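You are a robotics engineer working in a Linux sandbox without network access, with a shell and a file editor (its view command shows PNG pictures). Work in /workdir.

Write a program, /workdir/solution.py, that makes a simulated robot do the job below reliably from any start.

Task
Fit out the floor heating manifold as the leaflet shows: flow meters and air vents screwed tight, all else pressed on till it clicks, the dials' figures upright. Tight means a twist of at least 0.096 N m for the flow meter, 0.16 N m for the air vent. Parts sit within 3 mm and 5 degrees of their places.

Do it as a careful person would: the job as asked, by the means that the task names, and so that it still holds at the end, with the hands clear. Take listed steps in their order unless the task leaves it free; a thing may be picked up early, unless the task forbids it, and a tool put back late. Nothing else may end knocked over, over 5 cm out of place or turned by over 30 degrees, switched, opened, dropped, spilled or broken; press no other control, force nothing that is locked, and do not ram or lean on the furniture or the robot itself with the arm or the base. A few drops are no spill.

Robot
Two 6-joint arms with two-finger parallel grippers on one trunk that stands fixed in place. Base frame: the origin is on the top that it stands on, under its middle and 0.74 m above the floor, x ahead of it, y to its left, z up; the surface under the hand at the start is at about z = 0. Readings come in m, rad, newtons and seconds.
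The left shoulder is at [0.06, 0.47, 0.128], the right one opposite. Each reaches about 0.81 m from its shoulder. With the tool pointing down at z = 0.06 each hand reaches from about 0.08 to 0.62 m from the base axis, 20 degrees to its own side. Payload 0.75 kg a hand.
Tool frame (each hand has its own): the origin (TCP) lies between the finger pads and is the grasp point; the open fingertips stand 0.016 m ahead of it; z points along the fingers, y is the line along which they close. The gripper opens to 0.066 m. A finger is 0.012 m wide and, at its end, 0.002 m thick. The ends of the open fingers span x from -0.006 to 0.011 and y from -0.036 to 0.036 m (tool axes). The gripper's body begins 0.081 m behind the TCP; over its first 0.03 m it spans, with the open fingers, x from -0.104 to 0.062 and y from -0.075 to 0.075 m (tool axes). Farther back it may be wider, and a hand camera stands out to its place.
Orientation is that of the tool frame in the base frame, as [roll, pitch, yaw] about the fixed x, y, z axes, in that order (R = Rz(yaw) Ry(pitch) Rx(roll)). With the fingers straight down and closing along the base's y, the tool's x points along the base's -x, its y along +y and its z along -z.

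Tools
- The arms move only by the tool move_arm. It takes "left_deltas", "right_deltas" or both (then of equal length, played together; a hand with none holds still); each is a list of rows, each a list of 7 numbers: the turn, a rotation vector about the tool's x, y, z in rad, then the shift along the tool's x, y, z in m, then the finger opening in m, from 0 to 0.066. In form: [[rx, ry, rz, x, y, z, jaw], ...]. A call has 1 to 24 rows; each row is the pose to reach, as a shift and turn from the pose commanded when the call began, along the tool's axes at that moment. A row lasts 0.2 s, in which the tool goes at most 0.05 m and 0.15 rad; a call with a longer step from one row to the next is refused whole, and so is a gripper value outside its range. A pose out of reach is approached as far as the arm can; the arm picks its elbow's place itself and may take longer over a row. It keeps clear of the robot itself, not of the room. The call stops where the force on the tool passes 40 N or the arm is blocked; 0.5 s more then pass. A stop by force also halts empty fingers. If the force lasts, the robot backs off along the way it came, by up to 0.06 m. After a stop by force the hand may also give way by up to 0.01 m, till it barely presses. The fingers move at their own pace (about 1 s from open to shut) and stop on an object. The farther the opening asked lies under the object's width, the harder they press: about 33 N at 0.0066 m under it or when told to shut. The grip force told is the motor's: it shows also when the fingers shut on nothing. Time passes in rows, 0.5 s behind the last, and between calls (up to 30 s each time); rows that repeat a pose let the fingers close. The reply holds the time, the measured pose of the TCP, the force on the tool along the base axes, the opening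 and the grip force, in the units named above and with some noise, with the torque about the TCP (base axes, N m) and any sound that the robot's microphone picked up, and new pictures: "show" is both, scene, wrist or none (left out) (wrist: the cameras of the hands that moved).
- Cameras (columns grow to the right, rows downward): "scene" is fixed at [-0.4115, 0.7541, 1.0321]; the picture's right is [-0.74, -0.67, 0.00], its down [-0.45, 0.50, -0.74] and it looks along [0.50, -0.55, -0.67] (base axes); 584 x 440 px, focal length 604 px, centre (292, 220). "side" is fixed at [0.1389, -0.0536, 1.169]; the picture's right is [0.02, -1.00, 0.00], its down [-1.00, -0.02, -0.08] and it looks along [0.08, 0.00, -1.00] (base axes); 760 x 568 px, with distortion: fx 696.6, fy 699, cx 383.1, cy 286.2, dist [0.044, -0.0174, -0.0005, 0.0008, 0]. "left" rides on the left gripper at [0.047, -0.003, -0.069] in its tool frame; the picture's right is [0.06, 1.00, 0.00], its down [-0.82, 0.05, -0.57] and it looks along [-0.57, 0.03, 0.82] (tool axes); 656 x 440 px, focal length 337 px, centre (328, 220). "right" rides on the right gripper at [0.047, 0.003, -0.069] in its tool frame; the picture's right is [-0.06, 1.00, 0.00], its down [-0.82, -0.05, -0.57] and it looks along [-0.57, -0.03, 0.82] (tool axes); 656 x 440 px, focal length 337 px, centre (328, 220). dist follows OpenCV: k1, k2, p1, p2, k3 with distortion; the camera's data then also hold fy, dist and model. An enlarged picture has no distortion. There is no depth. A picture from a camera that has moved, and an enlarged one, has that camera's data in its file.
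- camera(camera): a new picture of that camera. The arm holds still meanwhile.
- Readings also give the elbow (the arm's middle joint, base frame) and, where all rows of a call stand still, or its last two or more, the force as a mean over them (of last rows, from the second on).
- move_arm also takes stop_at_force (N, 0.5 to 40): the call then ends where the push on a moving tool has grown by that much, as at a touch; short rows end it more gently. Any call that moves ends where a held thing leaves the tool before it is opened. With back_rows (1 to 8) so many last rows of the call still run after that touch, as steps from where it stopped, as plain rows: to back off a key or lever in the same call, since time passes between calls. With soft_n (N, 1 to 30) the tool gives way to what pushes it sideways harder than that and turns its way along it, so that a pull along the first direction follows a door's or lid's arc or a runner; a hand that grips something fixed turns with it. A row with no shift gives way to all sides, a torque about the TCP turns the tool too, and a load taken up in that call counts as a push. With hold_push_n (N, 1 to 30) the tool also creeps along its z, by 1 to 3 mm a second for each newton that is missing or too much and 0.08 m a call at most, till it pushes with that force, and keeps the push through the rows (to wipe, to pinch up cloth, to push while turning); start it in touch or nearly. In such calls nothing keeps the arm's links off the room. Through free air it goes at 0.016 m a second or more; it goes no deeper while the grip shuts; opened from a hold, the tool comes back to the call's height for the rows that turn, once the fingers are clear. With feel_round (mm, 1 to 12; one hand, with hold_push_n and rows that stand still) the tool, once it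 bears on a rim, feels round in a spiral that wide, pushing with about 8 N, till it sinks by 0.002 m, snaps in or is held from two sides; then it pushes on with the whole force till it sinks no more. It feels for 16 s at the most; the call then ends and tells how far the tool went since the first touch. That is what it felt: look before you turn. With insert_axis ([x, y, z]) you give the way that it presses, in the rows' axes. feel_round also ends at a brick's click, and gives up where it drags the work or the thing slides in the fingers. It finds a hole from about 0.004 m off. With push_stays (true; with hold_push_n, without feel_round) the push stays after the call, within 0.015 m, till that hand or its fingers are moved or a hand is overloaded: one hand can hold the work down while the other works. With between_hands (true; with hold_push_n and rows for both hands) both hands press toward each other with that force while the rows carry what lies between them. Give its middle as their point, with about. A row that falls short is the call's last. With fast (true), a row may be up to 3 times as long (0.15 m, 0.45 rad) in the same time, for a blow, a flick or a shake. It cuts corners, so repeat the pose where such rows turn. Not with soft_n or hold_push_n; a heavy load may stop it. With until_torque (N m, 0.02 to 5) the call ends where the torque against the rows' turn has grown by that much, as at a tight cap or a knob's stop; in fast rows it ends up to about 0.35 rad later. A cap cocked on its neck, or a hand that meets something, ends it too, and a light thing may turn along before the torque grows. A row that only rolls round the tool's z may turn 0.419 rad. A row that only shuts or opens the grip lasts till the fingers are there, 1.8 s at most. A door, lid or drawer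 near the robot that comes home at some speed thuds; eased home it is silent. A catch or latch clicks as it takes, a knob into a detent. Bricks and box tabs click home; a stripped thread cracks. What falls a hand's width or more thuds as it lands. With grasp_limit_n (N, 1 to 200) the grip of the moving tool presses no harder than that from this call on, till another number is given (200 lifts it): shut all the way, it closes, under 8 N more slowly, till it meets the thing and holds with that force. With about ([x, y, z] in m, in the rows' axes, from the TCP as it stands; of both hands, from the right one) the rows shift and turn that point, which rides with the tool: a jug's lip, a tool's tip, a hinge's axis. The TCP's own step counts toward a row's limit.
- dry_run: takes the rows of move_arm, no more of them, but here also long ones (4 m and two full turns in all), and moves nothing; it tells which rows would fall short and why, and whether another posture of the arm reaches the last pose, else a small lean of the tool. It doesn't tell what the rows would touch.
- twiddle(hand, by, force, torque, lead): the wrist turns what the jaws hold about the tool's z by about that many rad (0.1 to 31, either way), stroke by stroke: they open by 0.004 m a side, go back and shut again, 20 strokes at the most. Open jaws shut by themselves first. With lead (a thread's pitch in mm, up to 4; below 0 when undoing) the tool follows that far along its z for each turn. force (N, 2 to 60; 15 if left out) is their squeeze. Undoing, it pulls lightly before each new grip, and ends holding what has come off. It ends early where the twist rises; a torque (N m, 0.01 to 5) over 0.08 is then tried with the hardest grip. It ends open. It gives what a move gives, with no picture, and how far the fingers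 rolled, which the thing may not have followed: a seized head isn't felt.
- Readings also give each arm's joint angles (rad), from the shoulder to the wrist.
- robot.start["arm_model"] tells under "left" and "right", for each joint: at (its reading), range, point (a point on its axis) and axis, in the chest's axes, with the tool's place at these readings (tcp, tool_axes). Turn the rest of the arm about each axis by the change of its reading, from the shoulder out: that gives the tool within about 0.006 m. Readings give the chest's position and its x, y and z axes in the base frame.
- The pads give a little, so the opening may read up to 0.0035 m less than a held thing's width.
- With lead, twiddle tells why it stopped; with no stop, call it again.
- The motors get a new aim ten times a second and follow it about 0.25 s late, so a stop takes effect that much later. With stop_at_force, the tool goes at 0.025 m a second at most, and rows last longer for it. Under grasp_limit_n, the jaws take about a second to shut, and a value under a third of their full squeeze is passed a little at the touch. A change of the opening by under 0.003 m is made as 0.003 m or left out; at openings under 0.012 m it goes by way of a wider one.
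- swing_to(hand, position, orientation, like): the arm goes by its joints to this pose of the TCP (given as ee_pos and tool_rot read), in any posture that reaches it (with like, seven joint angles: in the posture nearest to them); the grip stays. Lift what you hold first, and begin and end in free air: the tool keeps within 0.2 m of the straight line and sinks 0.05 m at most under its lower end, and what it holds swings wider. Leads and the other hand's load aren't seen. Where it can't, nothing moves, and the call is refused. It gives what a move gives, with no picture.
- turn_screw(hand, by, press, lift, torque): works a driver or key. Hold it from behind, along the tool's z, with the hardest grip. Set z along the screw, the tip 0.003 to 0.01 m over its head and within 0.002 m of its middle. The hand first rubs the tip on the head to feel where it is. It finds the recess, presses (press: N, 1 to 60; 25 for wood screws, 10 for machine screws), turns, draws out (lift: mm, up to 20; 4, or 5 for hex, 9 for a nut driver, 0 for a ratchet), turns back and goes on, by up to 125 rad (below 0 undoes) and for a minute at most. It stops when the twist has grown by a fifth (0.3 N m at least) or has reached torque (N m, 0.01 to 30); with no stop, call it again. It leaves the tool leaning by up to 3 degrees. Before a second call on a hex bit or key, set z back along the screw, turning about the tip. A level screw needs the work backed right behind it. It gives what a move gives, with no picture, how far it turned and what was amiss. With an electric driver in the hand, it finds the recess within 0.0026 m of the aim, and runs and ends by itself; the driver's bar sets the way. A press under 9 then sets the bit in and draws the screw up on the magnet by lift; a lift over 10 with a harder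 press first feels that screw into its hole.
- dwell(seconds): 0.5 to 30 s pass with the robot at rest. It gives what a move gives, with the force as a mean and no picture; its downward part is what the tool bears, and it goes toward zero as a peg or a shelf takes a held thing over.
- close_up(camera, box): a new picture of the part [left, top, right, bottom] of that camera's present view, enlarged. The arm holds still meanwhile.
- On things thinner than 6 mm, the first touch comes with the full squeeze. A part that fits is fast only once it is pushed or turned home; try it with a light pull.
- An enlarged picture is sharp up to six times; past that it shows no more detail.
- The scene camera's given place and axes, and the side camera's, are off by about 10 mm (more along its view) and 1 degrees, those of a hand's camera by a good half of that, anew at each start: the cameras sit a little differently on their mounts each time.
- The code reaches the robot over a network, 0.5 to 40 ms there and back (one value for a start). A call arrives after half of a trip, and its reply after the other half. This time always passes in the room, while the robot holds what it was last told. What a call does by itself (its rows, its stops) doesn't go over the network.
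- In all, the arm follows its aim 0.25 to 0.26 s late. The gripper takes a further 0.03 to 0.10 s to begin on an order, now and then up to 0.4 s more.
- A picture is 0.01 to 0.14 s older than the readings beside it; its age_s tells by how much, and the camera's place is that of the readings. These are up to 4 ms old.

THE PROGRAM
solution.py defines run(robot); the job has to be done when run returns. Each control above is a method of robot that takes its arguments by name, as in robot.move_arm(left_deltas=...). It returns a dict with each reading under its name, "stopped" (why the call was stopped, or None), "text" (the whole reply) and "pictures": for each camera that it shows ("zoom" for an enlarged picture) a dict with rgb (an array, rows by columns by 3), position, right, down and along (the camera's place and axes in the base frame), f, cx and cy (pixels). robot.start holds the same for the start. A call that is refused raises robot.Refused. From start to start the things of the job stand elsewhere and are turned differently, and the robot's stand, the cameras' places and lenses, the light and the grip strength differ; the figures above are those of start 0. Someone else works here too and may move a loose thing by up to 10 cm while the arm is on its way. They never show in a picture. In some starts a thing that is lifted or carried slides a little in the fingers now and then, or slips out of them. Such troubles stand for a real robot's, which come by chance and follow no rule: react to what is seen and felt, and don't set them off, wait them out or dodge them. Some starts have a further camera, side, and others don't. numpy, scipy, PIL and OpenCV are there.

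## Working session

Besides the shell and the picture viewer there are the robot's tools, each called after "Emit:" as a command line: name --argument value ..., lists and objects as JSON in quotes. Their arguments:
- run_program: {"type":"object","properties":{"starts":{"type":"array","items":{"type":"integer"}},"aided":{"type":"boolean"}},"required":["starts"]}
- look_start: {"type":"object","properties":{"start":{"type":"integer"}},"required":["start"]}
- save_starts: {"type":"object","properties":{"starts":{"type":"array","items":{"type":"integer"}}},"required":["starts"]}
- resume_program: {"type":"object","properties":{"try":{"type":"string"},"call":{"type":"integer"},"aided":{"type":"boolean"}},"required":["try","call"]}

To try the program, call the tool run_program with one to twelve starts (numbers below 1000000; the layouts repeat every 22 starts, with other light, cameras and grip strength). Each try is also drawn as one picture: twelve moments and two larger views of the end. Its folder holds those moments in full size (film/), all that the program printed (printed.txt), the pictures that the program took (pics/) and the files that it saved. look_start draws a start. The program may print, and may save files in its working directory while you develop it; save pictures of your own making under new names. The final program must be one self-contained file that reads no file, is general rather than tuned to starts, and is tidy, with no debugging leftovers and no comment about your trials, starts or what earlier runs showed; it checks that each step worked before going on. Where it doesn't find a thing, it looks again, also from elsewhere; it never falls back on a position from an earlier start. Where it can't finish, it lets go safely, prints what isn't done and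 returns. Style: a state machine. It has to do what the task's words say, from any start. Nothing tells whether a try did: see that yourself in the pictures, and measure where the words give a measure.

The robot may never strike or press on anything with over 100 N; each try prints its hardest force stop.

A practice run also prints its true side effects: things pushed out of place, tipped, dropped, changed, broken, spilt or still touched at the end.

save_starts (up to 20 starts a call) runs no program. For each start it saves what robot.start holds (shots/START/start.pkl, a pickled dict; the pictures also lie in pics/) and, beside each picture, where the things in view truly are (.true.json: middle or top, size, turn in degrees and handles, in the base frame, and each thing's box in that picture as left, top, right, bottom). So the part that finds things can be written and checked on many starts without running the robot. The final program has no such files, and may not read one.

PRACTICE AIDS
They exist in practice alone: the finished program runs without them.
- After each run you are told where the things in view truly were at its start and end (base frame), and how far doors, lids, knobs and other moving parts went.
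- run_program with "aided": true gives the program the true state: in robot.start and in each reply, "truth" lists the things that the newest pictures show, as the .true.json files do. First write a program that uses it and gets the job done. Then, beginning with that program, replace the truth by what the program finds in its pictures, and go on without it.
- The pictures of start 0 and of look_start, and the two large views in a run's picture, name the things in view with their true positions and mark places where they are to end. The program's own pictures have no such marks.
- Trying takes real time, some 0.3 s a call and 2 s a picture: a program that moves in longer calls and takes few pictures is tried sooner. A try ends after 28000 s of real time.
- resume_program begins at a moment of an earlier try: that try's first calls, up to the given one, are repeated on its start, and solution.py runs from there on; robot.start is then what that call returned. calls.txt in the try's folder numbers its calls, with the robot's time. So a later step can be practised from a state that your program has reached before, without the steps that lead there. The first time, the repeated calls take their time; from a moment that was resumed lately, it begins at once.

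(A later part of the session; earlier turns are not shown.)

```bash
cd /workdir; cat src/d_view.py src/d_xfind.py
```

```text
# ---------------------------------------------------------------- pictures

@dataclass
class Fit:
    pose: Pose
    information: np.ndarray  # on a twist about the pivot, from the picture alone
    share: float             # of the edge points in view that were found
    count: int               # of the edge points in view


class View:
    """A picture, the pose of its camera (right, down, along) and the pixels that the hand hides."""

    def __init__(self, picture, camera):
        self.rgb = picture["rgb"]
        self.f, self.centre = picture["f"], np.array([picture["cx"], picture["cy"]]) - 0.5
        self.camera, self.anchored = camera, False
        self.hidden = np.zeros(self.rgb.shape[:2], np.uint8)
        self.size = np.array(self.rgb.shape[1::-1])
        level = max(float(np.median(self.rgb[::8, ::8].max(2))), 60.0)
        self.smooth = cv2.GaussianBlur(self.rgb.astype(np.float32) / level, (0, 0), 0.7)

    def project(self, points):
        local = self.camera.inv(points)
        return local[..., :2] / np.maximum(local[..., 2:], 1e-3) * self.f + self.centre

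    def rays(self, pixels):
        flat = (np.asarray(pixels, float) - self.centre) / self.f
        return np.concatenate([flat, np.ones_like(flat[..., :1])], -1) @ self.camera.R.T

    def on_level(self, pixels, height):
        rays = self.rays(pixels)
        return self.camera.p + rays * (height - self.camera.p[2]) / np.minimum(rays[..., 2:], -1e-3)

    def hide(self, points, margin=3):
        """Marks the hull of these points as hidden."""
        depth = self.camera.inv(points)[:, 2] - 0.02
        ahead, behind = depth > 0, depth <= 0
        if not ahead.any():
            return
        share = (depth[ahead, None] / (depth[ahead, None] - depth[behind]))[..., None]
        cuts = points[ahead, None] + share * (points[behind] - points[ahead, None])
        hull = cv2.convexHull(self.project(np.r_[points[ahead], cuts.reshape(-1, 3)]).round().astype(np.int32))
        cv2.fillConvexPoly(self.hidden, hull, 1)
        cv2.polylines(self.hidden, [hull], True, 1, 2 * margin)

    def shows(self, pixels, border=2):
        inside = ((pixels >= border) & (pixels <= self.size - 1 - border)).all(-1)
        return inside & (self.at(self.hidden, pixels) == 0)

    def at(self, image, pixels):
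        index = np.clip(np.rint(pixels), 0, self.size - 1).astype(int)
        return image[index[..., 1], index[..., 0]]

    def trace(self, edges):
        """The edge points in view, their pixels and their outward normals in the picture."""
        pixels = self.project(edges.point)
        keep = self.shows(pixels)
        edges, pixels = edges[keep], pixels[keep]
        along = unit(self.project(edges.point + 1e-4 * edges.along) - pixels)
        normals = np.c_[along[:, 1], -along[:, 0]]
        outward = ((self.project(edges.point + 1e-4 * edges.out) - pixels) * normals).sum(1)
        return edges, pixels, normals * np.where(outward < 0, -1, 1)[:, None]

    def crossings(self, pixels, normals, material, reach):
        """Offsets along each normal at which the material seems to end, and their strengths."""
        offsets = np.arange(-reach - 2, reach + 3)
        sideways = np.c_[normals[:, 1], -normals[:, 0]]
        line = pixels[:, None] + offsets[None, :, None] * normals[:, None]
        values = 0
        for side in (-1.2, 0, 1.2):
            where = (line + side * sideways[:, None]).astype(np.float32)
            values = values + cv2.remap(self.smooth, where, None, cv2.INTER_LINEAR, borderMode=cv2.BORDER_REPLICATE)
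        values = np.einsum("ijk,ik->ij", values, MIX[material]) / 3
        slope = (values[:, 2:] - values[:, :-2]) / 2
        left, middle, right = slope[:, :-2], slope[:, 1:-1], slope[:, 2:]
        peak = (middle > left) & (middle >= right) & (middle > 0.008) & self.shows(line[:, 2:-2], 1)
        fine = 0.5 * (left - right) / np.minimum(left - 2 * middle + right, -1e-9)
        strength = np.where(peak, middle ** 2 / (middle ** 2 + 0.03 ** 2), 0)
        best = np.argsort(-strength, 1)[:, :4]
        return np.take_along_axis(offsets[2:-2] + np.clip(fine, -1, 1), best, 1), np.take_along_axis(strength, best, 1)

    def fit(self, edges_at, pose, pivot, spread, reaches=(8, 3)):
        """Moves a model onto its edges in the picture.

        edges_at(pose) gives the model's edges. The columns of spread are the twists
        about the pivot by which the pose may be off, one standard deviation each.
        """
        start, state = pose, np.zeros(spread.shape[1])
        for reach in reaches:
            edges, pixels, normals = self.trace(edges_at(pose))
            if len(edges) < 12:
                return Fit(pose, np.zeros((6, 6)), 0.0, len(edges))
            offsets, strengths = self.crossings(pixels, normals, edges.material, reach)
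            local = self.camera.inv(edges.point)
            pull = np.c_[normals, -(normals * local[:, :2]).sum(1) / local[:, 2]] * (self.f / local[:, 2:])
            pull = pull @ self.camera.R.T
            slopes = np.c_[np.cross(edges.point - pivot - (spread @ state)[3:], pull), pull]
            rows, base = slopes @ spread, state
            for width in np.geomspace(reach * 0.6, max(0.8, reach * 0.15), 8):
                miss = offsets - (rows @ (state - base))[:, None]
                odds = strengths * np.exp(-0.5 * (miss / width) ** 2)
                odds = odds / (odds.sum(1, keepdims=True) + 0.15)
                weight, trust = odds.sum(1), 0.25 / width ** 2
                normal = trust * (rows.T * weight) @ rows + np.eye(len(state))
                state = state + np.linalg.solve(normal, trust * rows.T @ (odds * miss).sum(1) - state)
            pose = start.twisted(spread @ state, pivot)
        found = (np.minimum(2 * strengths, 1) * (np.abs(miss) < 1.3)).max(1)
        return Fit(pose, trust * (slopes.T * weight) @ slopes, float(found.mean()), len(edges))

    def search(self, edges, reach, turns=(0,), scales=(1,), shrink=2, keep=3):
        """The best slides of a model across the picture, as (pixels before, pixels after) of its edge points."""
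        edges, pixels, normals = self.trace(edges)
        if len(edges) < 12:
            return []
        pick = np.linspace(0, len(edges) - 1, min(len(edges), 250)).astype(int)
        edges, pixels, normals = edges[pick], pixels[pick], normals[pick]
        small = cv2.resize(self.smooth, None, fx=1 / shrink, fy=1 / shrink, interpolation=cv2.INTER_AREA)
        free = cv2.resize(self.hidden, small.shape[1::-1], interpolation=cv2.INTER_NEAREST) == 0
        span = int(np.ceil(reach / shrink))
        sectors = np.rint(np.arctan2(normals[:, 1], normals[:, 0]) / (np.pi / 6)).astype(int) % 12
        maps = {}
        for material in set(edges.material):
            mixed = small @ MIX[material]
            du, dv = (cv2.Sobel(mixed, cv2.CV_32F, *order, scale=1 / 8) for order in ((1, 0), (0, 1)))
            for sector in set(sectors[edges.material == material]):
                c, s, _ = heading(sector * np.pi / 6)
                slope = np.maximum(c * du + s * dv - np.abs(c * dv - s * du), 0)
                value = np.where(free, slope / (slope + 0.03), 0.15).astype(np.float32)
                maps[material, sector] = np.pad(cv2.GaussianBlur(value, (0, 0), 1.0), span, constant_values=0.15)
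        middle, results = pixels.mean(0), []
        for angle in turns:
            for scale in scales:
                moved = middle + scale * (pixels - middle) @ turn(angle * Z)[:2, :2].T
                cells = np.clip((moved + 0.5) // shrink, 0, np.array(small.shape[1::-1]) - 1).astype(int)
                total = sum(maps[m, s][v:v + 2 * span + 1, u:u + 2 * span + 1]
                            for m, s, (u, v) in zip(edges.material, sectors, cells))
                peaks = np.argwhere(total == cv2.dilate(total, np.ones((7, 7))))
                results += [(total[v, u], moved + (np.array([u, v]) - span) * shrink) for v, u in peaks]
        results.sort(key=lambda result: -result[0])
        chosen = []
        for _, after in results[:60]:
            if len(chosen) < keep and all(norm(after - other).mean() > 2.5 * shrink for other in chosen):
                chosen.append(after)
        return [(edges.point, after) for after in chosen]

    def locate(self, edges_at, pose, pivot, spread, reach, **options):
        """Like fit, for a model that may be up to reach pixels off."""
        best = Fit(pose, np.zeros((6, 6)), 0.0, 0)
        for points, pixels in self.search(edges_at(pose), reach, **options):
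            state = np.zeros(spread.shape[1])
            for _ in range(3):
                images = [self.project(Pose().twisted(spread @ (state + nudge), pivot)(points)).ravel()
                          for nudge in np.r_[[0 * state], 0.01 * np.eye(len(state))]]
                rows = (np.array(images[1:]) - images[0]).T / 0.01
                trust = 2.0 / len(points)
                state = state + np.linalg.solve(trust * rows.T @ rows + np.eye(len(state)),
                                                trust * rows.T @ (pixels.ravel() - images[0]) - state)
            shift = spread @ state
            result = self.fit(edges_at, pose.twisted(shift, pivot), pivot + shift[3:], spread, (10, 5, 3))
            if result.share * result.count ** 0.5 > best.share * best.count ** 0.5:
                best = result
        return best


# ---------------------------------------------------------------- finding loose parts

# For each material, the mean and the spread of red over green, blue over green and brightness,
# all as logarithms and against the colour of the table ("bright").
COLOURS = np.array([
    [(-0.03, 0.07, -1.10), (0.055, 0.07, 0.38)],
    [(0.80, -0.06, -0.90), (0.24, 0.12, 0.50)],
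    [(-0.45, 0.50, -0.30), (0.18, 0.18, 0.45)],
    [(0.20, -0.65, -0.45), (0.12, 0.22, 0.50)],
    [(-0.03, 0.085, 0.15), (0.04, 0.035, 0.30)],
    [(0.08, -0.17, 0.15), (0.055, 0.08, 0.25)],
    [(0.00, -0.01, -0.10), (0.025, 0.025, 0.28)]], np.float32)
WOOD, TABLE = MATERIALS.index("wood"), MATERIALS.index("bright")
TOPS = ((0.0, None), (BOARD_TOP * MM, Solids(BENCH_SOLIDS[:1])), (BLOCK_TOP * MM, Solids(BENCH_SOLIDS[1:2])))


def well_seen(points, eye):
    distance = norm(points - eye)
    return (distance < 0.5) & (eye[2] - points[..., 2] > 0.5 * distance)


class Finder:
    """Finds loose parts in one view: by their colours first, and then by their edges."""

    def __init__(self, view, standing, on_table):
        """standing: the solids that are no loose parts. on_table(points): whether they lie where parts can be."""
        self.view, self.eye, self.standing = view, view.camera.p, Solids(standing)
        hand = view.hidden.copy()
        for hull in self.standing.hulls()[2:]:
            view.hide(hull, 2)
        self.blocked = view.hidden > 0
        for hull in self.standing.hulls()[:2]:
            view.hide(hull, 1)
        bare, view.hidden = view.hidden == 0, hand
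        pixels = np.stack(np.meshgrid(*map(np.arange, view.size)), -1)[::4, ::4]
        points = view.on_level(pixels, 0)
        ground = cv2.resize((on_table(points) & well_seen(points, self.eye)).astype(np.uint8), view.size) > 0
        smooth = cv2.GaussianBlur(view.rgb.astype(np.float32), (0, 0), 0.8)
        table = bare & ground if (bare & ground).sum() > 5000 else hand == 0
        logs = np.log((smooth + 8) / (np.median(smooth[table][::7], 0) + 8))
        colour = logs @ np.float32([[1, 0, 1 / 3], [-1, -1, 1 / 3], [0, 1, 1 / 3]])
        odds = np.array([(1 + (((colour - mean) / spread) ** 2).sum(2) / 6) ** -4.5 / spread.prod() ** 0.7
                         for mean, spread in COLOURS])
        self.odds = odds / odds.sum(0)
        self.seeds = (self.odds[WOOD] + self.odds[TABLE] < 0.3) & ground & ~self.blocked

    def edges_of(self, kind):
        def edges_at(pose):
            edges = kind.shape.edges(pose, self.eye)
            return edges[~self.standing.covers(edges.point, self.eye)]
        return edges_at

    def colour_match(self, part):
        """The share of the part that is in sight, and the share of that which has the part's colours."""
        points, materials, areas = part.kind.shape.seen_dots(part.pose, self.eye)
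        pixels = self.view.project(points)
        seen = self.view.shows(pixels) & ~self.standing.covers(points, self.eye)
        odds = self.view.at(self.odds.transpose(1, 2, 0), pixels)[np.arange(len(points)), materials]
        return (areas * seen).sum() / (areas.sum() + 1e-9), (areas * seen * odds).sum() / ((areas * seen).sum() + 1e-9)

    def dropped(self, part, level):
        """The part slid along the line of sight till it lies on this level."""
        ray = part.middle - self.eye
        return Part(part.kind, part.pose.shifted(ray * (level - part.lowest) / ray[2]))

    def refine(self, part):
        """The part moved onto its edges and how well it fits (0 to 1), or None where it is not seen."""
        tipping = unit(np.cross(Z, part.pose.axis)) * part.propped
        spread = np.c_[np.diag([0.02, 0.02, 0.12, 4 * MM, 4 * MM, 1.5 * MM]), np.r_[0.1 * tipping, 0, 0, 0]]
        fit = self.view.fit(self.edges_of(part.kind), part.pose, part.middle, spread, (6, 6, 3)[not part.propped:])
        found = Part(part.kind, fit.pose)
        in_sight, match = self.colour_match(found)
        if in_sight < 0.35 or match < 0.5 or fit.share < 0.45 or match + fit.share < 1.2:
            return None
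        spin = part.pose.twist_to(fit.pose)[:3]
        pose = part.pose.turned(spin @ tipping * tipping, part.middle).turned(spin[2] * Z, part.middle)
        found = self.dropped(Part(part.kind, pose.shifted(found.middle - part.middle)), part.lowest)
        found.doubt = norm(found.middle - self.eye) ** 2 * 0.05 / in_sight ** 2
        if part.propped and not -5 * MM < self.room_round(found) < 4 * MM:
            return None
        return found, match * fit.share * in_sight ** 0.3

    def room_round(self, part):
        return self.standing.gaps(part.pose(part.kind.shape.dots[0][::3])).min()

    def again(self, part):
        """The part, if it is still about where it was."""
        reach = (10 * MM + part.doubt) * self.view.f / norm(part.middle - self.eye)
        found = [self.refine(part)]
        if not found[0] or found[0][1] < 0.6:
            for points, pixels in self.view.search(self.edges_of(part.kind)(part.pose), reach, keep=2):
                before, after = (self.view.on_level(where.mean(0), part.middle[2])
                                 for where in (self.view.project(points), pixels))
                found.append(self.refine(Part(part.kind, part.pose.shifted(after - before))))
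        return max(filter(None, found), key=lambda result: result[1], default=[None])[0]

    def claim(self, part):
        """Takes the part's pixels out of the search."""
        outline = cv2.convexHull(self.view.project(part.pose(part.kind.shape.hull)).round().astype(np.int32))
        mask = cv2.fillConvexPoly(np.zeros(self.seeds.shape, np.uint8), outline, 1)
        self.blocked |= mask > 0
        self.seeds &= cv2.dilate(mask, np.ones((7, 7))) == 0

    def guesses(self, seed, kinds):
        """The kinds and poses that best explain the colours round a pixel."""
        view, margin = self.view, 200
        evidence = np.where(self.blocked, 0, 1.7 * self.odds[:WOOD] - 0.7 + 0.5 * self.odds[WOOD])
        evidence = np.pad(evidence, ((0, 0), (margin, margin), (margin, margin)))
        steps = np.arange(-27, 28, 3) * MM
        shifts = np.array([(x, y, 0) for x in steps for y in steps if math.hypot(x, y) < 28 * MM])
        material, guesses = self.odds[:WOOD, seed[1], seed[0]].argmax(), []
        for kind in kinds:
            if MATERIALS[material] not in kind.shape.skin:
                continue
            for tilt in kind.rests:
                middle = view.on_level(seed, kind.at_rest(Z, tilt, 0).middle[2])
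                slides = np.rint(view.project(middle + shifts) - view.project(middle)).astype(int)
                best = (0, kind, None)
                for bearing in np.arange(0, 180 if kind.two_way else 360, 18 if tilt % 180 else 360) * DEG:
                    pose = kind.at_rest(middle, tilt, bearing).pose
                    points, materials, areas = kind.shape.seen_dots(pose, self.eye, 2)
                    pixels = np.rint(view.project(points)).astype(int) + slides[:, None] + margin
                    pixels = np.clip(pixels, 0, view.size + 2 * margin - 1)
                    scores = evidence[materials, pixels[..., 1], pixels[..., 0]] @ areas
                    if scores.max() > best[0]:
                        best = (scores.max(), kind, pose.shifted(shifts[scores.argmax()]))
                guesses.append(best)
        guesses.sort(key=lambda guess: -guess[0])
        return [Part(kind, pose) for score, kind, pose in guesses[:3] if score > max(3, 0.6 * guesses[0][0])]

    def lies(self, part):
        """The ways for a part to lie that seem much the same to the camera: on any top, or propped on its edge."""
        for level, top in TOPS:
            there = self.dropped(part, level)
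            carried = top is None or top.gaps(there.middle[None] * (1, 1, 0)).min() < 0
            if carried and self.room_round(there) > -6 * MM:
                yield there
        if part.kind in (METER, VENT) and part.tilt > 1 and self.room_round(part) < -2 * MM:
            tipping = unit(np.cross(Z, part.pose.axis))
            for angle in np.outer(np.arange(8, 37, 4), (-1, 1)).ravel() * DEG:
                there = self.dropped(Part(part.kind, part.pose.turned(angle * tipping, part.middle)), 0)
                if self.room_round(there) > -2 * MM:
                    yield there
                    break

    def new_parts(self, kinds):
        """The parts of these kinds among the pixels not yet claimed."""
        parts = []
        for _ in range(24):
            thick = cv2.GaussianBlur(self.seeds.astype(np.float32), (0, 0), 3) * self.seeds
            seed = np.array(np.unravel_index(thick.argmax(), thick.shape))[::-1]
            if thick.max() < 0.4:
                break
            found = [self.refine(there) for guess in self.guesses(seed, kinds) for there in self.lies(guess)]
            found = max(filter(None, found), key=lambda result: result[1], default=None)
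            if found:
                parts.append(found[0])
                self.claim(found[0])
            radius = (4 if found else 14) * MM * self.view.f / norm(self.view.on_level(seed, 0.02) - self.eye)
            self.seeds &= cv2.circle(np.ones(thick.shape, np.uint8), seed.tolist(), int(radius) + 1, 0, -1) > 0
        return parts


def find_leaflet(views):
    """The leaflet's pose, as the one at which its border is most clearly brighter inside than outside."""
    def votes(poses):
        total = np.zeros(len(poses))
        sides = [np.array([pose(LEAFLET_BORDER.point + side * LEAFLET_BORDER.out) for pose in poses]) for side in (-gap, gap)]
        for view in views:
            hand = view.hidden.copy()
            for hull in BENCH.hulls():
                view.hide(hull, 2)
            inside, outside = (view.project(side) for side in sides)
            grey = cv2.GaussianBlur(view.smooth[..., 2], (0, 0), 1.0)
            step = np.clip(view.at(grey, inside) - view.at(grey, outside), -0.12, 0.12) - 0.03
            total += (step * view.shows(inside) * view.shows(outside)).sum(1)
            view.hidden = hand
        return total

    best, span = np.array([0.24, 0, 0]), np.array([0.09, 0.1, 10 * DEG])
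    for counts, gap in (((21, 23, 11), 7 * MM), ((9, 9, 9), 3 * MM)):
        grid = np.stack(np.meshgrid(*map(np.linspace, best - span, best + span, counts)), -1).reshape(-1, 3)
        scores = votes([Pose([x, y, 0], about_z(angle)) for x, y, angle in grid])
        best, span = grid[scores.argmax()], 2.4 * span / (np.array(counts) - 1)
    return Pose([*best[:2], 0], about_z(best[2])), scores.max()
```

```bash
cd /workdir; cat src/e_hand.py src/f_plan.py
```

```text
# ---------------------------------------------------------------- arm and hand

HANDS = ("left", "right")
SIDE = {"left": 1, "right": -1}
UPPER_ARM, FOREARM, HAND_LENGTH = np.array([0.05955, 0, 0.3]), 0.3, 0.1998
JOINT_RANGE = np.array([[-3.05, 3.05], [-1.81, 1.22], [0.04, 3.10], [-3.05, 3.05], [0.2, 2.19], [-3.05, 3.05]]).T
JAW_OPEN = 66 * MM


def shoulder(hand):
    return np.array([0.06, 0.47 * SIDE[hand], 0.128])


def links(hand, q):
    """Upper arm, forearm and tool at these six joint angles, as poses of shoulder, elbow and TCP."""
    upper = Pose(shoulder(hand), about_z(q[0]) @ about_y(q[1]))
    fore = upper @ Pose(UPPER_ARM, about_y(q[2]))
    wrist = fore @ Pose(FOREARM * Z, about_z(q[3]) @ about_y(q[4]) @ about_z(q[5]))
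    return upper, fore, wrist.shifted(HAND_LENGTH * wrist.axis)


def forward(hand, q):
    return links(hand, q)[2]


def inverse(hand, pose):
    """The joint angles for a pose of the TCP, elbow up, or None where the arm is too short."""
    x, y, z = pose.p - HAND_LENGTH * pose.axis - shoulder(hand)
    upper, offset = math.hypot(*UPPER_ARM), math.atan2(UPPER_ARM[0], UPPER_ARM[2])
    cosine = (x * x + y * y + z * z - upper ** 2 - FOREARM ** 2) / (2 * upper * FOREARM)
    if abs(cosine) > 1:
        return None
    bend, waist = math.acos(cosine), math.atan2(y, x)
    lean = math.atan2(math.hypot(x, y), z) - math.atan2(FOREARM * math.sin(bend), upper + FOREARM * cosine)
    M = (about_z(waist) @ about_y(lean + bend)).T @ pose.R
    return np.array([waist, lean - offset, bend + offset, math.atan2(M[1, 2], M[0, 2]),
                     math.acos(min(1, max(-1, M[2, 2]))), math.atan2(M[2, 1], -M[2, 0])])


def jacobian(function, values, step=1e-5):
    """How the pose that a function gives turns and shifts with each of its values."""
    here = function(values)
    columns = []
    for nudge in step * np.eye(len(values)):
        there = function(values + nudge)
        spin = there.R @ here.R.T
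        columns.append(np.r_[spin[2, 1], spin[0, 2], spin[1, 0], there.p - here.p] / step)
    return np.array(columns).T


# Cross sections of a finger in mm, in tool axes: z, x from and to, y from and to beyond the half opening.
FINGER = np.array([[16, -0.5, 9.5, -0.6, 2], [0, -6, 13, 0.8, 7.5], [-30, -15.7, 18.9, 3.5, 20.3],
                   [-44, -22, 28, 5, 29], [-66, -26, 33, 5.5, 29]]) * MM


def finger_hulls(jaw):
    """The corners of the fingers' outer and inner halves, in tool axes."""
    return [np.array([[x, side * (y + jaw / 2), z] for z, *rest in sections for x in rest[:2] for y in rest[2:]])
            for sections in (FINGER[:3], FINGER[2:]) for side in (-1, 1)]


def finger_edges(jaw):
    """The outlines of the fingers as the hand's own camera sees them, in tool axes."""
    pieces = []
    for side in (-1, 1):
        inner, outer, tip, back, front = (np.array([x * MM, side * (y * MM + jaw / 2), z * MM]) for x, y, z in (
            (-0.5, -0.6, 14.6), (9.5, -0.6, 14.6), (9.5, 0.1, 14.6), (-15.7, 3.5, -31.4), (18.9, 20.3, -31.4)))
        for start, end, inward, count in ((tip, front, -side * Y - X, 24), (inner, outer, side * Y - Z, 8),
                                          (inner, back, side * Y + X, 24)):
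            share = (np.arange(count)[:, None] + 0.7) / (count + 0.4)
            pieces.append(Edges.of(start + share * (end - start), unit(end - start), inward, "bright"))
    return Edges.join(pieces)


def picture_pose(picture):
    axes = np.array([picture["right"], picture["down"], picture["along"]]).T
    return Pose(picture["position"], Rotation.from_matrix(axes).as_matrix())


def read_pose(reply, hand):
    return Pose(reply[f"{hand}_ee_pos"], Rotation.from_euler("xyz", reply[f"{hand}_tool_rot"]).as_matrix())


def joint_signs(hand):
    return np.array([-SIDE[hand], 1, 1, -SIDE[hand], 1, -SIDE[hand]])


def read_joints(reply, hand):
    """The six joint readings, refined by the finer reading of the tool's pose."""
    q = np.delete(reply[f"{hand}_joint angles"], 2) * joint_signs(hand)
    weights = np.r_[1, 1, 1, 3, 3, 3]
    slopes = weights[:, None] * jacobian(lambda angles: forward(hand, angles), q)
    miss = weights * forward(hand, q).twist_to(read_pose(reply, hand))
    return q + np.linalg.solve(slopes.T @ slopes + 0.5 * np.eye(6), slopes.T @ miss)


class Calibration:
    """A Kalman filter on where the hands and their cameras truly are, in the manifold's frame.

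    Its state is the manifold's place (x, y, z, turn) and, for each hand, the offsets of
    the joints, the error of the camera's mount and a small error that holds near one posture only.
    """
    NEARBY = np.r_[[0.12 * DEG] * 3, [0.5 * MM] * 3]
    FLOOR = np.diag(np.r_[[0.05 * DEG] * 3, [0.15 * MM] * 3] ** 2)

    def __init__(self, start):
        per_hand = np.r_[np.array([1.2, 1, 1.2, 3, 3, 3, 0.5, 0.5, 0.3]) * DEG, [5 * MM] * 3, self.NEARBY]
        self.covariance = np.diag(np.r_[0.05, 0.08, 1 * MM, 2 * DEG, per_hand, per_hand] ** 2)
        self.state = np.r_[0.33, -0.05, np.zeros(38)]
        self.slot = {hand: [slice(4 + 18 * i + k, 10 + 18 * i + k) for k in (0, 6, 12)] for i, hand in enumerate(HANDS)}
        self.drawn = {hand: read_pose(start, hand).inv @ picture_pose(start["pictures"][hand]) for hand in HANDS}
        self.posture = {hand: np.zeros(6) for hand in HANDS}

    def bench(self, state=None):
        state = self.state if state is None else state
        return Pose(state[:3], about_z(state[3]))

    def offsets(self, hand):
        return self.state[self.slot[hand][0]]

    def nearness(self, hand, q):
        return math.exp(-((q - self.posture[hand]) ** 2).sum() / 0.5)

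    def tool(self, hand, q, state=None):
        """Where the TCP is when the joints read q."""
        state = self.state if state is None else state
        offsets, _, nearby = (state[part] for part in self.slot[hand])
        pose = self.bench(state).inv @ forward(hand, q + offsets)
        return pose.twisted(nearby * self.nearness(hand, q), pose.p)

    def mount(self, hand, state=None):
        state = self.state if state is None else state
        return self.drawn[hand].twisted(state[self.slot[hand][1]], self.drawn[hand].p)

    def camera(self, hand, q, state=None):
        return self.tool(hand, q, state) @ self.mount(hand, state)

    def joints(self, hand, pose):
        """What the joints read when the TCP is at this pose, or None where the arm is too short."""
        offsets, _, nearby = (self.state[part] for part in self.slot[hand])
        q = inverse(hand, self.bench() @ pose)
        if q is not None and (nearness := self.nearness(hand, q - offsets)) > 0.01:
            q = inverse(hand, self.bench() @ pose.twisted(-nearness * nearby, pose.p))
        return None if q is None else q - offsets

    def move_to(self, hand, q):
        part, kept = self.slot[hand][2], self.nearness(hand, q)
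        self.state[part] *= kept
        self.covariance[part] *= kept
        self.covariance[:, part] *= kept
        self.covariance[part, part] += np.diag(self.NEARBY ** 2) * (1 - kept ** 2)
        self.posture[hand] = q

    def seeming(self, camera_at, pivot):
        """Where a fixed point would seem to be to the camera as now believed, given the true state."""
        believed = camera_at(self.state)
        return lambda state: believed @ camera_at(state).inv @ Pose(pivot)

    def spread(self, camera_at, pivot):
        slopes = jacobian(self.seeming(camera_at, pivot), self.state)
        return np.linalg.cholesky(slopes @ self.covariance @ slopes.T + self.FLOOR)

    def absorb(self, camera_at, pivot, fit):
        """Takes in the fit of a model that is known to lie at the origin."""
        seeming, seen = self.seeming(camera_at, pivot), fit.pose @ Pose(pivot)
        information = np.linalg.solve(np.eye(6) + fit.information @ self.FLOOR, fit.information)
        state = self.state
        for _ in range(3):
            slopes = jacobian(seeming, state)
            cross = self.covariance @ slopes.T
            gain = cross @ np.linalg.solve(np.eye(6) + information @ slopes @ cross, information)
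            state = self.state + gain @ (seeming(state).twist_to(seen) + slopes @ (state - self.state))
        covariance = self.covariance - gain @ cross.T
        self.state, self.covariance = state, (covariance + covariance.T) / 2


# ---------------------------------------------------------------- keeping clear

def skin(x0, x1, y0, y1, z0, z1, step=16):
    """Points about a step apart on the faces of a box, from sizes in mm."""
    axes = [np.linspace(a, b, 2 + int((b - a) / step)) for a, b in ((x0, x1), (y0, y1), (z0, z1))]
    points = np.stack(np.meshgrid(*axes), -1).reshape(-1, 3)
    return points[((points == (x0, y0, z0)) | (points == (x1, y1, z1))).any(1)] * MM


def finger_probes():
    """Points on the finger at +y when the grip is shut, and the room that each of them needs."""
    sections = np.array([[-68, -20, 22, 6, 27], [-52, -26, 31, 5.5, 27], [-30, -17, 20, 3.5, 20.3],
                         [0, -8, 13, 0.5, 7.2], [15.5, -5, 10, 0, 2.3]])
    points = []
    for z in (15.5, 11, 6, 0, -7, -15, -24, -34, -44, -54, -66):
        x0, x1, y0, y1 = (np.interp(z, sections[:, 0], column) for column in sections[:, 1:].T)
        points += [(x, y, z) for x in np.linspace(x0, x1, 4) for y in (y0, y1)]
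    points = np.array(points) * MM
    return points, np.clip(-points[:, 2] * 0.05, 0, 3 * MM)


FINGER_PROBES, FINGER_ROOM = finger_probes()
BODY_PROBES = np.concatenate([skin(-22, 25, -76, 76, -102, -75), skin(26, 63, -10, 10, -98, -71),
                              skin(-125, -62, -25, 25, -138, -92, 22), skin(-55, -30, -20, 20, -110, -86, 30)])


AMPLE, GOOD, BEARABLE = 6 * MM, 2 * MM, -4 * MM  # ratings of a pose
STAND_OFF, HOVER, PLAY = 45 * MM, 10 * MM, 8 * MM
SPINS = np.arange(36) * 10 * DEG


def backed(tool, distance):
    return tool.shifted(-distance * tool.axis)


@dataclass
class Strokes:
    """The poses and postures, one of the spins apart, through which a hand turns a screwed part."""
    arm: "Arm"
    tools: tuple
    postures: tuple
    lean: float

    @property
    def angle(self):
        return max(0, len(self.tools) - 1) * SPINS[1]

    @property
    def value(self):
        return self.angle / (1 + 0.6 * abs(self.lean) * self.angle)

    @property
    def spin(self):
        return 0.135 if self.lean else 0.35


class Space:
    """The room as it is for one arm at one moment: what that arm reaches and what it keeps clear of."""

    def __init__(self, arm, solids):
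        self.arm, self.solids = arm, Solids(solids)

    def posture(self, tool, spare=0.0):
        """The joint readings for this pose of the tool, or None if the arm has not that much to spare there."""
        q = self.arm.joints(tool)
        margin = np.array([0, 0, 0.5, 0, 0, 0]) + spare
        if q is None or (q < JOINT_RANGE[0] + margin).any() or (q > JOINT_RANGE[1] - spare).any():
            return None
        return q

    def nearest_posture(self, tool):
        """The same for this pose, drawn toward the shoulder as far as needed."""
        inward = unit((self.arm.calibration.bench().inv(shoulder(self.arm.hand)) - tool.p) * (1, 1, 0))
        postures = (self.posture(tool.shifted(step * 0.015 * inward), 0.05) for step in range(12))
        return next((q for q in postures if q is not None), None)

    def clearance(self, q, jaw, enough, load=None):
        """The room round arm, hand and the balls (points in tool axes, radii) that stand for a held part.

        Room over the table counts fourfold, as its height is known best.
        """
        _, fore, tool = (self.arm.calibration.bench().inv @ link for link in
                         links(self.arm.hand, q + self.arm.calibration.offsets(self.arm.hand)))
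        finger = FINGER_PROBES + jaw / 2 * Y
        limbs = np.r_[fore(np.outer(np.linspace(0, FOREARM, 7), Z)), tool(np.outer((-0.135, -0.165), Z))]
        groups = [(tool(np.r_[finger, finger * (1, -1, 1)]), np.r_[FINGER_ROOM, FINGER_ROOM]),
                  (tool(BODY_PROBES), 4 * MM), (limbs, 48 * MM)]
        if load is not None:
            groups.append((tool(load[0]), load[1]))
        least = enough
        for points, radii in groups:
            over_table = (points[:, 2] - radii).min()
            least = self.solids.clearance(points, radii, min(least, 4 * over_table))
            if least < -6 * MM:
                break
        return least

    def rate(self, tools, jaw, floor=-math.inf):
        """How good it is to pass through these poses: the least clearance, less a little for an awkward posture."""
        postures = [self.posture(tool, 0.09) for tool in tools]
        if any(q is None or np.abs(q - postures[0]).max() > 1.2 for q in postures):
            return -math.inf
        q = postures[0]
        awkward = MM * (0.5 * abs(q[3]) + 0.15 * abs(q[5]) + 4 * max(0, 0.95 - q[2]) + 4 * max(0, 0.6 - q[4])
                        + 8 * abs(tools[0].R[2, 1]))
        least = AMPLE
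        for q in postures:
            if least - awkward > floor:
                least = self.clearance(q, jaw, least)
        return least - awkward

    def strokes(self, point, jaw):
        """The best clockwise stroke about the upright through a point: a long one, with little lean."""
        best = Strokes(self.arm, [], [], 0)
        for lean in np.array([0, 12, -12, 22, -22, 32, -32, 42]) * DEG:
            grip = Pose(R=DOWN @ about_y(lean)) @ Pose(-6 * MM * Z)
            ring, run = [], []
            for spin in SPINS:
                tool = Pose(point, about_z(-spin)) @ grip
                q = self.posture(tool, 0.1)
                clear = q is not None and self.posture(backed(tool, STAND_OFF), 0.05) is not None
                ring.append((tool, q) if clear and self.clearance(q, jaw, 3 * MM) > 2 * MM else None)
            for stop in ring * 2:
                run = [] if not stop else run + [stop] if run and np.abs(stop[1] - run[-1][1]).max() < 0.6 else [stop]
                if len(run) > 3 and (strokes := Strokes(self.arm, *zip(*run), lean)).value > best.value:
                    best = strokes
            if best.angle > np.pi:
                break
        return best

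    def vantage(self, centre, distance, worth):
        """The posture, among those that aim the camera at the centre, whose view is worth most, and that worth."""
        mount, best = self.arm.calibration.mount(self.arm.hand), (0, None)
        for yaw in np.arange(12) * np.pi / 6:
            for tilt in np.array([17, 0, -18, 35]) * DEG:
                R = about_z(yaw) @ DOWN @ about_y(tilt)
                tool = Pose(centre - R @ mount(distance * unit(np.array([0, -0.3, 1]))), R)
                q = self.posture(tool, 0.1)
                if q is not None and tool.p[2] > 0.1:
                    effort = 1 + 0.06 * np.abs(q - self.arm.q).sum()
                    value = worth(tool @ mount) / effort
                    if value > best[0] and self.clearance(q, JAW_OPEN, 0.02) >= 0.02:
                        best = (value, q)
        return best

    def raised(self, q, height):
        tool = self.arm.calibration.tool(self.arm.hand, q)
        if tool.p[2] < height - 0.01:
            for inward in (0, 0.02, 0.05, 0.09):
                higher = self.posture(tool.shifted((height - tool.p[2]) * Z - inward * heading(q[0])))
                if higher is not None and np.abs(higher - q).max() < 1.2:
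                    return [higher]
        return []

    def route(self, goal, jaw, load=None):
        """Postures through which the arm gets to the goal, or None if it finds no clear way."""
        start, room = self.arm.q, 20 * MM
        ends = [(forward(self.arm.hand, q).p, self.clearance(q, jaw, room, load)) for q in (start, goal)]
        folded = [np.array([q[0], -0.3, 1.6, 0, 1.6, q[5]]) for q in (start, goal)]
        best, best_lack, lowest = None, 6 * MM, 0.12 if norm(ends[0][0] - ends[1][0]) > 0.05 else 0
        for height, middle in ((lowest, []), (0.2, []), (0.26, []), (0.32, []), (0.26, folded), (0, folded)):
            path = [*self.raised(start, height), *middle, *self.raised(goal, height), goal]
            lack = 0
            for q in dense([start, *path], 0.035):
                place = forward(self.arm.hand, q).p
                needed = min(room, *(there + 0.15 * norm(place - end) - 1 * MM for end, there in ends))
                lack = max(lack, needed - self.clearance(q, jaw, needed, load))
                if lack >= best_lack:
                    break
            if lack == 0:
                return path
            if lack < best_lack:
                best, best_lack = path, lack
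        return best


def dense(path, step):
    """Postures along a path, no more than a step apart in any of the long joints, or thrice that in the wrist."""
    weights = np.array([1, 1, 1, 0.4, 0.4, 0.3])
    return np.concatenate([np.linspace(a, b, 2 + int((np.abs(b - a) * weights).max() / step))[1:]
                           for a, b in zip(path, path[1:])])
```

```bash
cd /workdir; cat src/g_arm.py src/h_room.py
```

```text
# ---------------------------------------------------------------- moving an arm

COMPLIANCE = np.array([2.2, 2.2, 2.2, 13, 8, 20]) * 1e-3  # rad per N m
REST = np.array([0.0, -0.3, 1.6, 0, 1.85, 0])


class Mishap(Exception):
    """A move that could not be made, or that did not end as it should."""


def joint_lag(hand, q, way):
    """How far the command has to lead each joint against sag and friction, moving this way (-1 to 1)."""
    upper, fore, tool = links(hand, q)
    wrist = fore(FOREARM * Z)
    masses = ((0.8, (upper.p + fore.p) / 2), (0.7, (fore.p + wrist) / 2), (1.0, wrist + tool.R @ [-0.01, 0, 0.07]))
    joints = ((upper.p, Z, 0), (upper.p, upper.R[:, 1], 0), (fore.p, fore.R[:, 1], 1), (wrist, fore.axis, 2),
              (wrist, fore.R @ about_z(q[3])[:, 1], 2), (wrist, tool.axis, 2))
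    load = np.array([sum(9.8 * mass * (axis[1] * (centre - point)[0] - axis[0] * (centre - point)[1])
                         for mass, centre in masses[first:]) for point, axis, first in joints])
    friction = 1e-3 * (np.array([1.8, 2.8, 3, 3.5, 4.3, 4]) + 1.5 * np.abs(load))
    return way * friction - COMPLIANCE * load - np.array([0, 0.0021, 0, 0, 0, 0])


class Arm:
    """One arm, moved by its joints so that their friction and give can be allowed for."""

    def __init__(self, robot, hand, calibration):
        self.robot, self.hand, self.calibration = robot, hand, calibration
        self.grip, self.heard = JAW_OPEN, ""
        self.take(robot.start)
        self.aim, self.in_step = self.q + joint_lag(hand, self.q, 0), False

    def take(self, reply):
        self.q = read_joints(reply, self.hand)
        self.jaw = reply[f"{self.hand}_opening"]
        self.force = np.array(reply[f"{self.hand}_ft_force"])
        self.twist = -np.array(reply[f"{self.hand}_ft_torque"]) @ read_pose(reply, self.hand).axis
        self.heard += "".join(line for line in reply.get("text", "").splitlines() if line.startswith("heard"))

    @property
    def tool(self):
        return self.calibration.tool(self.hand, self.q)

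    @property
    def at_rest(self):
        return np.abs(self.q - REST)[:3].max() < 0.2

    def solids(self, q):
        upper, fore, tool = (self.calibration.bench().inv @ link for link in links(self.hand, q))
        return (placed([box(-45, 100, -45, 45, 0, 340)], upper) + placed([post(0, 0, 48, 0, 340)], fore)
                + placed([box(-125, 63, -76, 76, -200, -70), box(-26, 31, -60, 60, -70, 16)], tool))

    def joints(self, pose):
        return self.calibration.joints(self.hand, pose)

    def reach(self, pose, near):
        q = self.joints(pose)
        if q is None or np.abs(q - near).max() > 1:
            raise Mishap("a pose is out of reach")
        return q

    def command(self, control, **arguments):
        try:
            reply = control(**arguments)
        except self.robot.Refused as refusal:
            raise Mishap(f"refused: {refusal}") from None
        self.take(reply)
        if reply["stopped"]:
            self.aim, self.in_step = self.q, False
            raise Mishap(f"stopped: {reply['stopped']}")

    def swing(self, q):
        """Goes to a posture by an absolute command, after which the aim is known exactly."""
        aim = q + joint_lag(self.hand, q, np.tanh((q - self.q) / 0.02))
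        pose = forward(self.hand, aim)
        self.command(self.robot.swing_to, hand=self.hand, position=pose.p.tolist(),
                     orientation=Rotation.from_matrix(pose.R).as_euler("xyz").tolist(),
                     like=np.insert(aim * joint_signs(self.hand), 2, 0).tolist())
        self.aim, self.in_step = aim, True

    def send(self, aims, **options):
        """Plays these joint aims, a row each."""
        for batch in np.array_split(np.array(aims), math.ceil(len(aims) / 24)):
            start = forward(self.hand, self.aim).inv
            steps = [start @ forward(self.hand, aim) for aim in batch]
            rows = np.array([[*turn_vector(step.R), *step.p, self.grip] for step in steps])
            self.command(self.robot.move_arm, **{f"{self.hand}_deltas": rows.tolist()}, **options)
            self.aim = batch[-1]
            if np.abs(self.aim - self.q).max() > 0.15:
                self.aim, self.in_step = self.q, False
                raise Mishap("the arm fell short")

    def play(self, aims, step, spin=0.135):
        """Passes through these aims in rows of about this step and spin."""
        way = np.array([self.aim, *aims])
        way = np.concatenate([way[:1]] + [np.linspace(a, b, 2 + int(np.abs(b - a).max() / 0.1))[1:]
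                                          for a, b in zip(way, way[1:])])
        poses = [forward(self.hand, aim) for aim in way]
        twists = np.array([a.twist_to(b) for a, b in zip(poses, poses[1:])])
        rows = np.max([norm(twists[:, :3]) / spin, norm(twists[:, 3:]) / step,
                       np.abs(np.diff(way[:, :5], axis=0)).max(1) / 0.17], 0)
        rows = np.r_[0, np.cumsum(rows + 1e-6)]
        moments = np.linspace(0, rows[-1], 1 + math.ceil(rows[-1]))[1:]
        aims = np.array([np.interp(moments, rows, joint) for joint in way.T]).T
        self.send(aims, **({"fast": True} if spin > 0.15 else {}))

    def lead(self, q, point, force):
        """How far the command has to lead the joints for the hand to press down with this force at a point."""
        slopes = jacobian(lambda angles: self.calibration.tool(self.hand, angles), q)
        lever = point - self.calibration.tool(self.hand, q).p
        return COMPLIANCE * (slopes.T @ np.r_[np.cross(lever, -force * Z), -force * Z])

    def follow(self, path, step=0.045, spin=0.135, lead=0):
        """Moves through these postures."""
        aims, before, way = [], self.q, np.zeros(6)
        for q in path:
            way = np.clip(way + (q - before) / 0.004, -1, 1)
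            lag = joint_lag(self.hand, q, way) + lead
            aims += [before + lag, q + lag]
            before = q
        self.play(aims, step, spin)

    def line(self, goal, step=0.02, within=None):
        """Moves the tool straight to a pose, and then corrects it till it is within so much of it."""
        start, path = self.tool, [self.q]
        count = 1 + int(norm(goal.p - start.p) / 0.015 + norm(start.twist_to(goal)[:3]) / 0.15)
        for k in range(count):
            path.append(self.reach(start.toward(goal, (k + 1) / count), path[-1]))
        self.follow(path[1:], step)
        for _ in range(4 if within else 0):
            if norm((goal.p - self.tool.p) * (1, 1, 0.4)) > within:
                self.nudge(path[-1])

    def nudge(self, q):
        """A small correction: joints that have to turn back first take up their friction."""
        need, lag = q - self.q, self.aim - self.q
        edge = joint_lag(self.hand, q, 0.85 * np.sign(need))
        self.play([np.where(np.abs(need) < 0.0012, self.aim, q + np.where(need * (edge - lag) > 0, edge, lag))], 0.03)

    def press(self, tool, point, force):
        """Presses straight down through a point, with the tool at about this pose."""
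        q = self.reach(tool, self.q)
        way = np.clip((self.reach(tool.shifted(-3 * MM * Z), q) - q) / 0.004, -1, 1)
        self.play([q + joint_lag(self.hand, q, way) + self.lead(q, point, force)], 3 * MM)

        self.grip = min(opening, JAW_OPEN)
        self.send([self.aim])


# ---------------------------------------------------------------- what is known of the room

@dataclass(eq=False)
class Seat:
    """A place on the manifold. The heights are those of the lower end of its part."""
    name: str
    kind: Kind
    spot: np.ndarray
    home: float          # when it is fitted
    entered: float       # when it rests in the seat, not yet pressed or screwed
    gate: float          # when it stands on the seat's rim
    mouth: float         # when it is just free of the seat
    torque: float = 0.0  # the twist that makes it tight, if it is screwed
    filled: bool = False
    done: bool = False
    tries: int = 0

    def at(self, height, spin=0.0):
        return Pose(self.spot + height * Z, about_z(spin))

    @property
    def part(self):
        return Part(self.kind, self.at(self.home if self.done else self.entered))


def leaflet_seats():
    """All seats, in the order of the leaflet's steps."""
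    def seat(where, kind, x, y, home, travel, gate, mouth=None, torque=0.0):
        heights = np.array([home, home + travel, gate, mouth or gate]) * MM
        return Seat(f"{kind.name} {where}", kind, np.array([x, y, 0]) * MM, *heights, torque)

    circuits = list(enumerate(CIRCUITS_Y, 1))
    bars = list(zip(("on the flow bar", "on the return bar"), BARS, (RED_DIAL, BLUE_DIAL)))
    return [*(seat(n, METER, FLOW_X, y, PORT_TOP - 9, 4, PORT_TOP, torque=0.096) for n, y in circuits),
            *(seat(n, COLLAR, FLOW_X, y, PORT_TOP, 2, PORT_TOP + 12, PORT_TOP + 53) for n, y in circuits),
            *(seat(bar, VENT, x, VENT_Y, level + VENT_RISE - 9, 4, level + VENT_RISE, torque=0.16)
              for bar, (x, level, _), _ in bars),
            *(seat(n, RING, RETURN_X, y, VALVE_SHOULDER, 2, VALVE_TOP) for n, y in circuits),
            *(seat(n, ACTUATOR, RETURN_X, y, VALVE_SHOULDER + 4, 2, VALVE_SHOULDER + 12) for n, y in circuits),
            *(seat(bar, kind, x, POCKET_Y, level + POCKET_RISE - 16, 2, level + POCKET_RISE)
              for bar, (x, level, _), kind in bars)]


class Room:
    """The arms, the seats, the loose parts and the part in the hand, all in the manifold's frame."""

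    def __init__(self, robot):
        self.robot, self.calibration = robot, Calibration(robot.start)
        self.arms = [Arm(robot, hand, self.calibration) for hand in HANDS]
        self.seats, self.loose = leaflet_seats(), []
        self.leaflet = Pose(0.2 * X)
        self.held = None  # a part, posed in the axes of the tool that holds it
        self.cells = np.array([(x, y, 0.015) for x in np.arange(-0.46, 0.48, 0.025) for y in np.arange(-0.8, 0.86, 0.025)])
        self.cells[Solids(BENCH_SOLIDS[:2]).gaps(self.cells).min(0) < 0, 2] += BLOCK_TOP * MM
        self.interest = np.zeros(len(self.cells))
        for arm in self.arms:
            self.sight_fingers(arm, robot.start["pictures"][arm.hand])

    def on_table(self, points):
        x, y, _ = np.moveaxis(self.calibration.bench()(points), -1, 0)
        return (x > -0.1) & (x < 0.74) & (np.abs(y) < 0.72)

    @property
    def fixtures(self):
        return BENCH_SOLIDS + placed(ROOM_SOLIDS, self.calibration.bench().inv) + placed(LEAFLET_SOLIDS, self.leaflet)

    def standing(self, arm):
        """The solids that are no parts, as they are to this arm."""
        return self.fixtures + [solid for other in self.arms if other is not arm for solid in other.solids(other.q)]

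    def part_solids(self, without=()):
        return ([solid for seat in self.seats if seat.filled and seat not in without for solid in seat.part.solids]
                + [solid for part in self.loose if part not in without for solid in part.solids])

    def space(self, arm, *without):
        """The room for an arm to move in, without these parts and seats, the other arm being at rest."""
        resting = [solid for other in self.arms if other is not arm for solid in other.solids(REST)]
        return Space(arm, self.fixtures + resting + self.part_solids(without))

    def sight_fingers(self, arm, picture):
        """Finds how the camera sits on the hand from where it sees the fingers."""
        mount_at, pivot = functools.partial(self.calibration.mount, arm.hand), np.zeros(3)
        fit = View(picture, mount_at()).locate(finger_edges(arm.jaw).placed, Pose(), pivot,
                                               self.calibration.spread(mount_at, pivot), 60, scales=(0.9, 0.95, 1, 1.05, 1.1))
        if fit.share > 0.6:
            self.calibration.absorb(mount_at, pivot, fit)

    def look(self, arm):
        """A new view from this hand. What it shows of the manifold corrects the calibration."""
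        picture = self.robot.camera(camera=arm.hand)["pictures"][arm.hand]
        self.calibration.move_to(arm.hand, arm.q)
        camera_at = functools.partial(self.calibration.camera, arm.hand, arm.q)
        view = View(picture, camera_at())
        for hull in finger_hulls(arm.jaw):
            view.hide(arm.tool(hull), 3)
        fingers = view.hidden.copy()
        if self.held:
            view.hide((arm.tool @ self.held.pose)(self.held.kind.shape.hull), 8)
        pivot = view.camera(0.2 * Z)
        spread = self.calibration.spread(camera_at, pivot)
        reach = 3 * norm(spread[3:]).max() * view.f / 0.2
        edges_at = functools.partial(self.landmarks, arm, view.camera.p)
        if reach > 14:
            fit = view.locate(edges_at, Pose(), pivot, spread, min(reach, 250), turns=(-0.08, 0, 0.08),
                              scales=(0.93, 1, 1.07), shrink=3)
        else:
            fit = view.fit(edges_at, Pose(), pivot, spread, (10, 3))
        view.anchored = fit.count > (300 if reach > 40 else 100) and fit.share > (0.68 if reach > 40 else 0.5)
        if view.anchored:
            self.calibration.absorb(camera_at, pivot, fit)
        view.camera, view.hidden = camera_at(), fingers
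        return view

    def landmarks(self, arm, eye, pose):
        """The edges of the manifold and of the parts fitted to it."""
        local = pose.inv(eye)
        edges = Edges.join([bench_edges(local), *(seat.kind.shape.edges(seat.part.pose, local, 2.5 * MM)
                                                  for seat in self.seats if seat.done)])
        return edges[~Solids(self.standing(arm) + self.part_solids()).covers(edges.point, local)].placed(pose)

    def finder(self, arm, view):
        return Finder(view, self.standing(arm) + self.part_solids(self.loose), self.on_table)

    def missing(self, kind):
        """How many parts of this kind are not accounted for."""
        return (kind.count - sum(seat.filled for seat in self.seats if seat.kind is kind)
                - sum(part.kind is kind for part in self.loose))

    def scan(self, arm, view):
        """Brings the list of loose parts up to date with a view."""
        finder = self.finder(arm, view)
        for part in sorted(self.loose, key=lambda part: norm(part.middle - finder.eye)):
            in_sight = finder.colour_match(part)[0] * well_seen(part.middle, finder.eye)
            found = finder.again(part) if in_sight > 0.35 else None
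            if found:
                finder.claim(found)
                if found.doubt < 1.5 * part.doubt or norm(found.middle - part.middle) > 12 * MM:
                    part.pose, part.doubt = found.pose, found.doubt
            elif in_sight > 0.75 and norm(part.middle - finder.eye) < 0.4:
                self.lose(part)
        kinds = [kind for kind in KINDS if not all(seat.filled for seat in self.seats if seat.kind is kind)]
        for found in finder.new_parts(kinds):
            twins = [part for part in self.loose if norm((part.middle - found.middle)[:2]) < 16 * MM + part.doubt / 2]
            if all(found.doubt < twin.doubt for twin in twins):
                self.loose = [part for part in self.loose if part not in twins] + [found]
        seen = self.sees(view, finder.standing, self.cells)
        self.interest[seen] *= np.where(norm(self.cells[seen] - finder.eye) < 0.4, 0.03, 0.3)

    def lose(self, part):
        """Strikes a part off the list and marks the table round it as worth a look."""
        self.loose = [other for other in self.loose if other is not part]
        self.wonder(part.middle)

    def wonder(self, point=None):
        """Makes the table near this point worth a look, or else all of it."""
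        open_ground = self.on_table(self.cells) & (Solids(self.fixtures[2:]).gaps(self.cells).min(0) > 0.01)
        if point is None:
            x, y, z = self.calibration.bench()(self.cells).T
            worth = np.where((x > 0) & (y < 0.48) & (y > -0.63) & (z < BLOCK_TOP * MM), 1, 0.25)
        else:
            worth = 8 * np.exp(-(norm((self.cells - point)[:, :2]) / 0.11) ** 2)
        self.interest = np.maximum(self.interest, worth * open_ground)

    @staticmethod
    def sees(view, solids, points):
        """Which of these points a view shows well enough to find a part there."""
        seen = well_seen(points, view.camera.p)
        for shift in (X, -X, Y, -Y):
            seen &= view.shows(view.project(points + 0.018 * shift))
        seen[seen] = ~solids.covers(points[seen], view.camera.p)
        return seen

    def vantage(self, arms, centre, distance, points, weights):
        """The arm and the posture from which most of these weighted points can be seen, or None."""
        best = (0, None, None)
        keep = (weights > 0.02 * weights.max()) & (norm(points - centre) < 0.4)
        for arm in arms:
            solids = Solids(self.fixtures + self.part_solids(self.loose))
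            view = View(self.robot.start["pictures"][arm.hand], self.calibration.mount(arm.hand))
            for hull in finger_hulls(JAW_OPEN):
                view.hide(hull)

            def worth(camera):
                view.camera = camera
                return weights[keep] @ self.sees(view, solids, points[keep])

            value, q = self.space(arm).vantage(centre, distance, worth)
            value *= 0.7 if arm.at_rest else 1
            if value > best[0]:
                best = (value, arm, q)
        return best[1:] if best[0] else None

    def next_vantage(self):
        """Where to look next for loose parts."""
        while self.interest.max() > 0.01:
            near = norm(self.cells[:, None, :2] - self.cells[None, self.interest > 0.01, :2]) < 0.13
            centre = self.cells[((near @ self.interest[self.interest > 0.01]) * self.interest ** 0.25).argmax()]
            found = (self.vantage(self.arms, centre, 0.33, self.cells, self.interest)
                     or self.vantage(self.arms, centre, 0.22, self.cells, self.interest))
            self.interest[norm(self.cells - centre) < 0.06] *= 0.4 if found else 0
            if found:
                return found
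        return None

    def sight_held(self, arm, view):
        """Finds how the part lies in the fingers. Tells whether it was seen."""
        shape, pose = self.held.kind.shape, arm.tool @ self.held.pose
        for doubt, options in ((1, {}), (2.5, {"turns": (-0.3, -0.15, 0, 0.15, 0.3), "scales": (0.88, 1, 1.13)})):
            spread = np.diag([1.5 * DEG, 4 * DEG * doubt, 1.5 * DEG, 2.5 * MM * doubt, 0.8 * MM, 2.5 * MM * doubt])
            fit = view.locate(lambda there: shape.edges(there, view.camera.p), pose, pose(shape.middle),
                              np.kron(np.eye(2), arm.tool.R) @ spread, 20 * doubt, **options)
            if fit.share > 0.55 or doubt > 1 and fit.share > 0.4:
                self.held.pose = arm.tool.inv @ fit.pose
                return True
        return False

    def sight_seated(self, arm, view, seat, height):
        """The pose of the part in a seat, expected at this height, or None if it is not seen there."""
        others = Solids(self.standing(arm) + self.part_solids([seat]))

        def edges_at(pose):
            edges = seat.kind.shape.edges(pose, view.camera.p)
            return edges[~others.covers(edges.point, view.camera.p)]

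        spread = np.diag([2 * DEG, 2 * DEG, 0.01 * DEG, 0.6 * MM, 0.6 * MM, 3 * MM])
        fit = view.locate(edges_at, seat.at(height), seat.at(height).p, spread, 16)
        return fit.pose if fit.share > 0.45 else None

    def read_dial(self, arm, view, dial):
        dial.read = True
        return True
```

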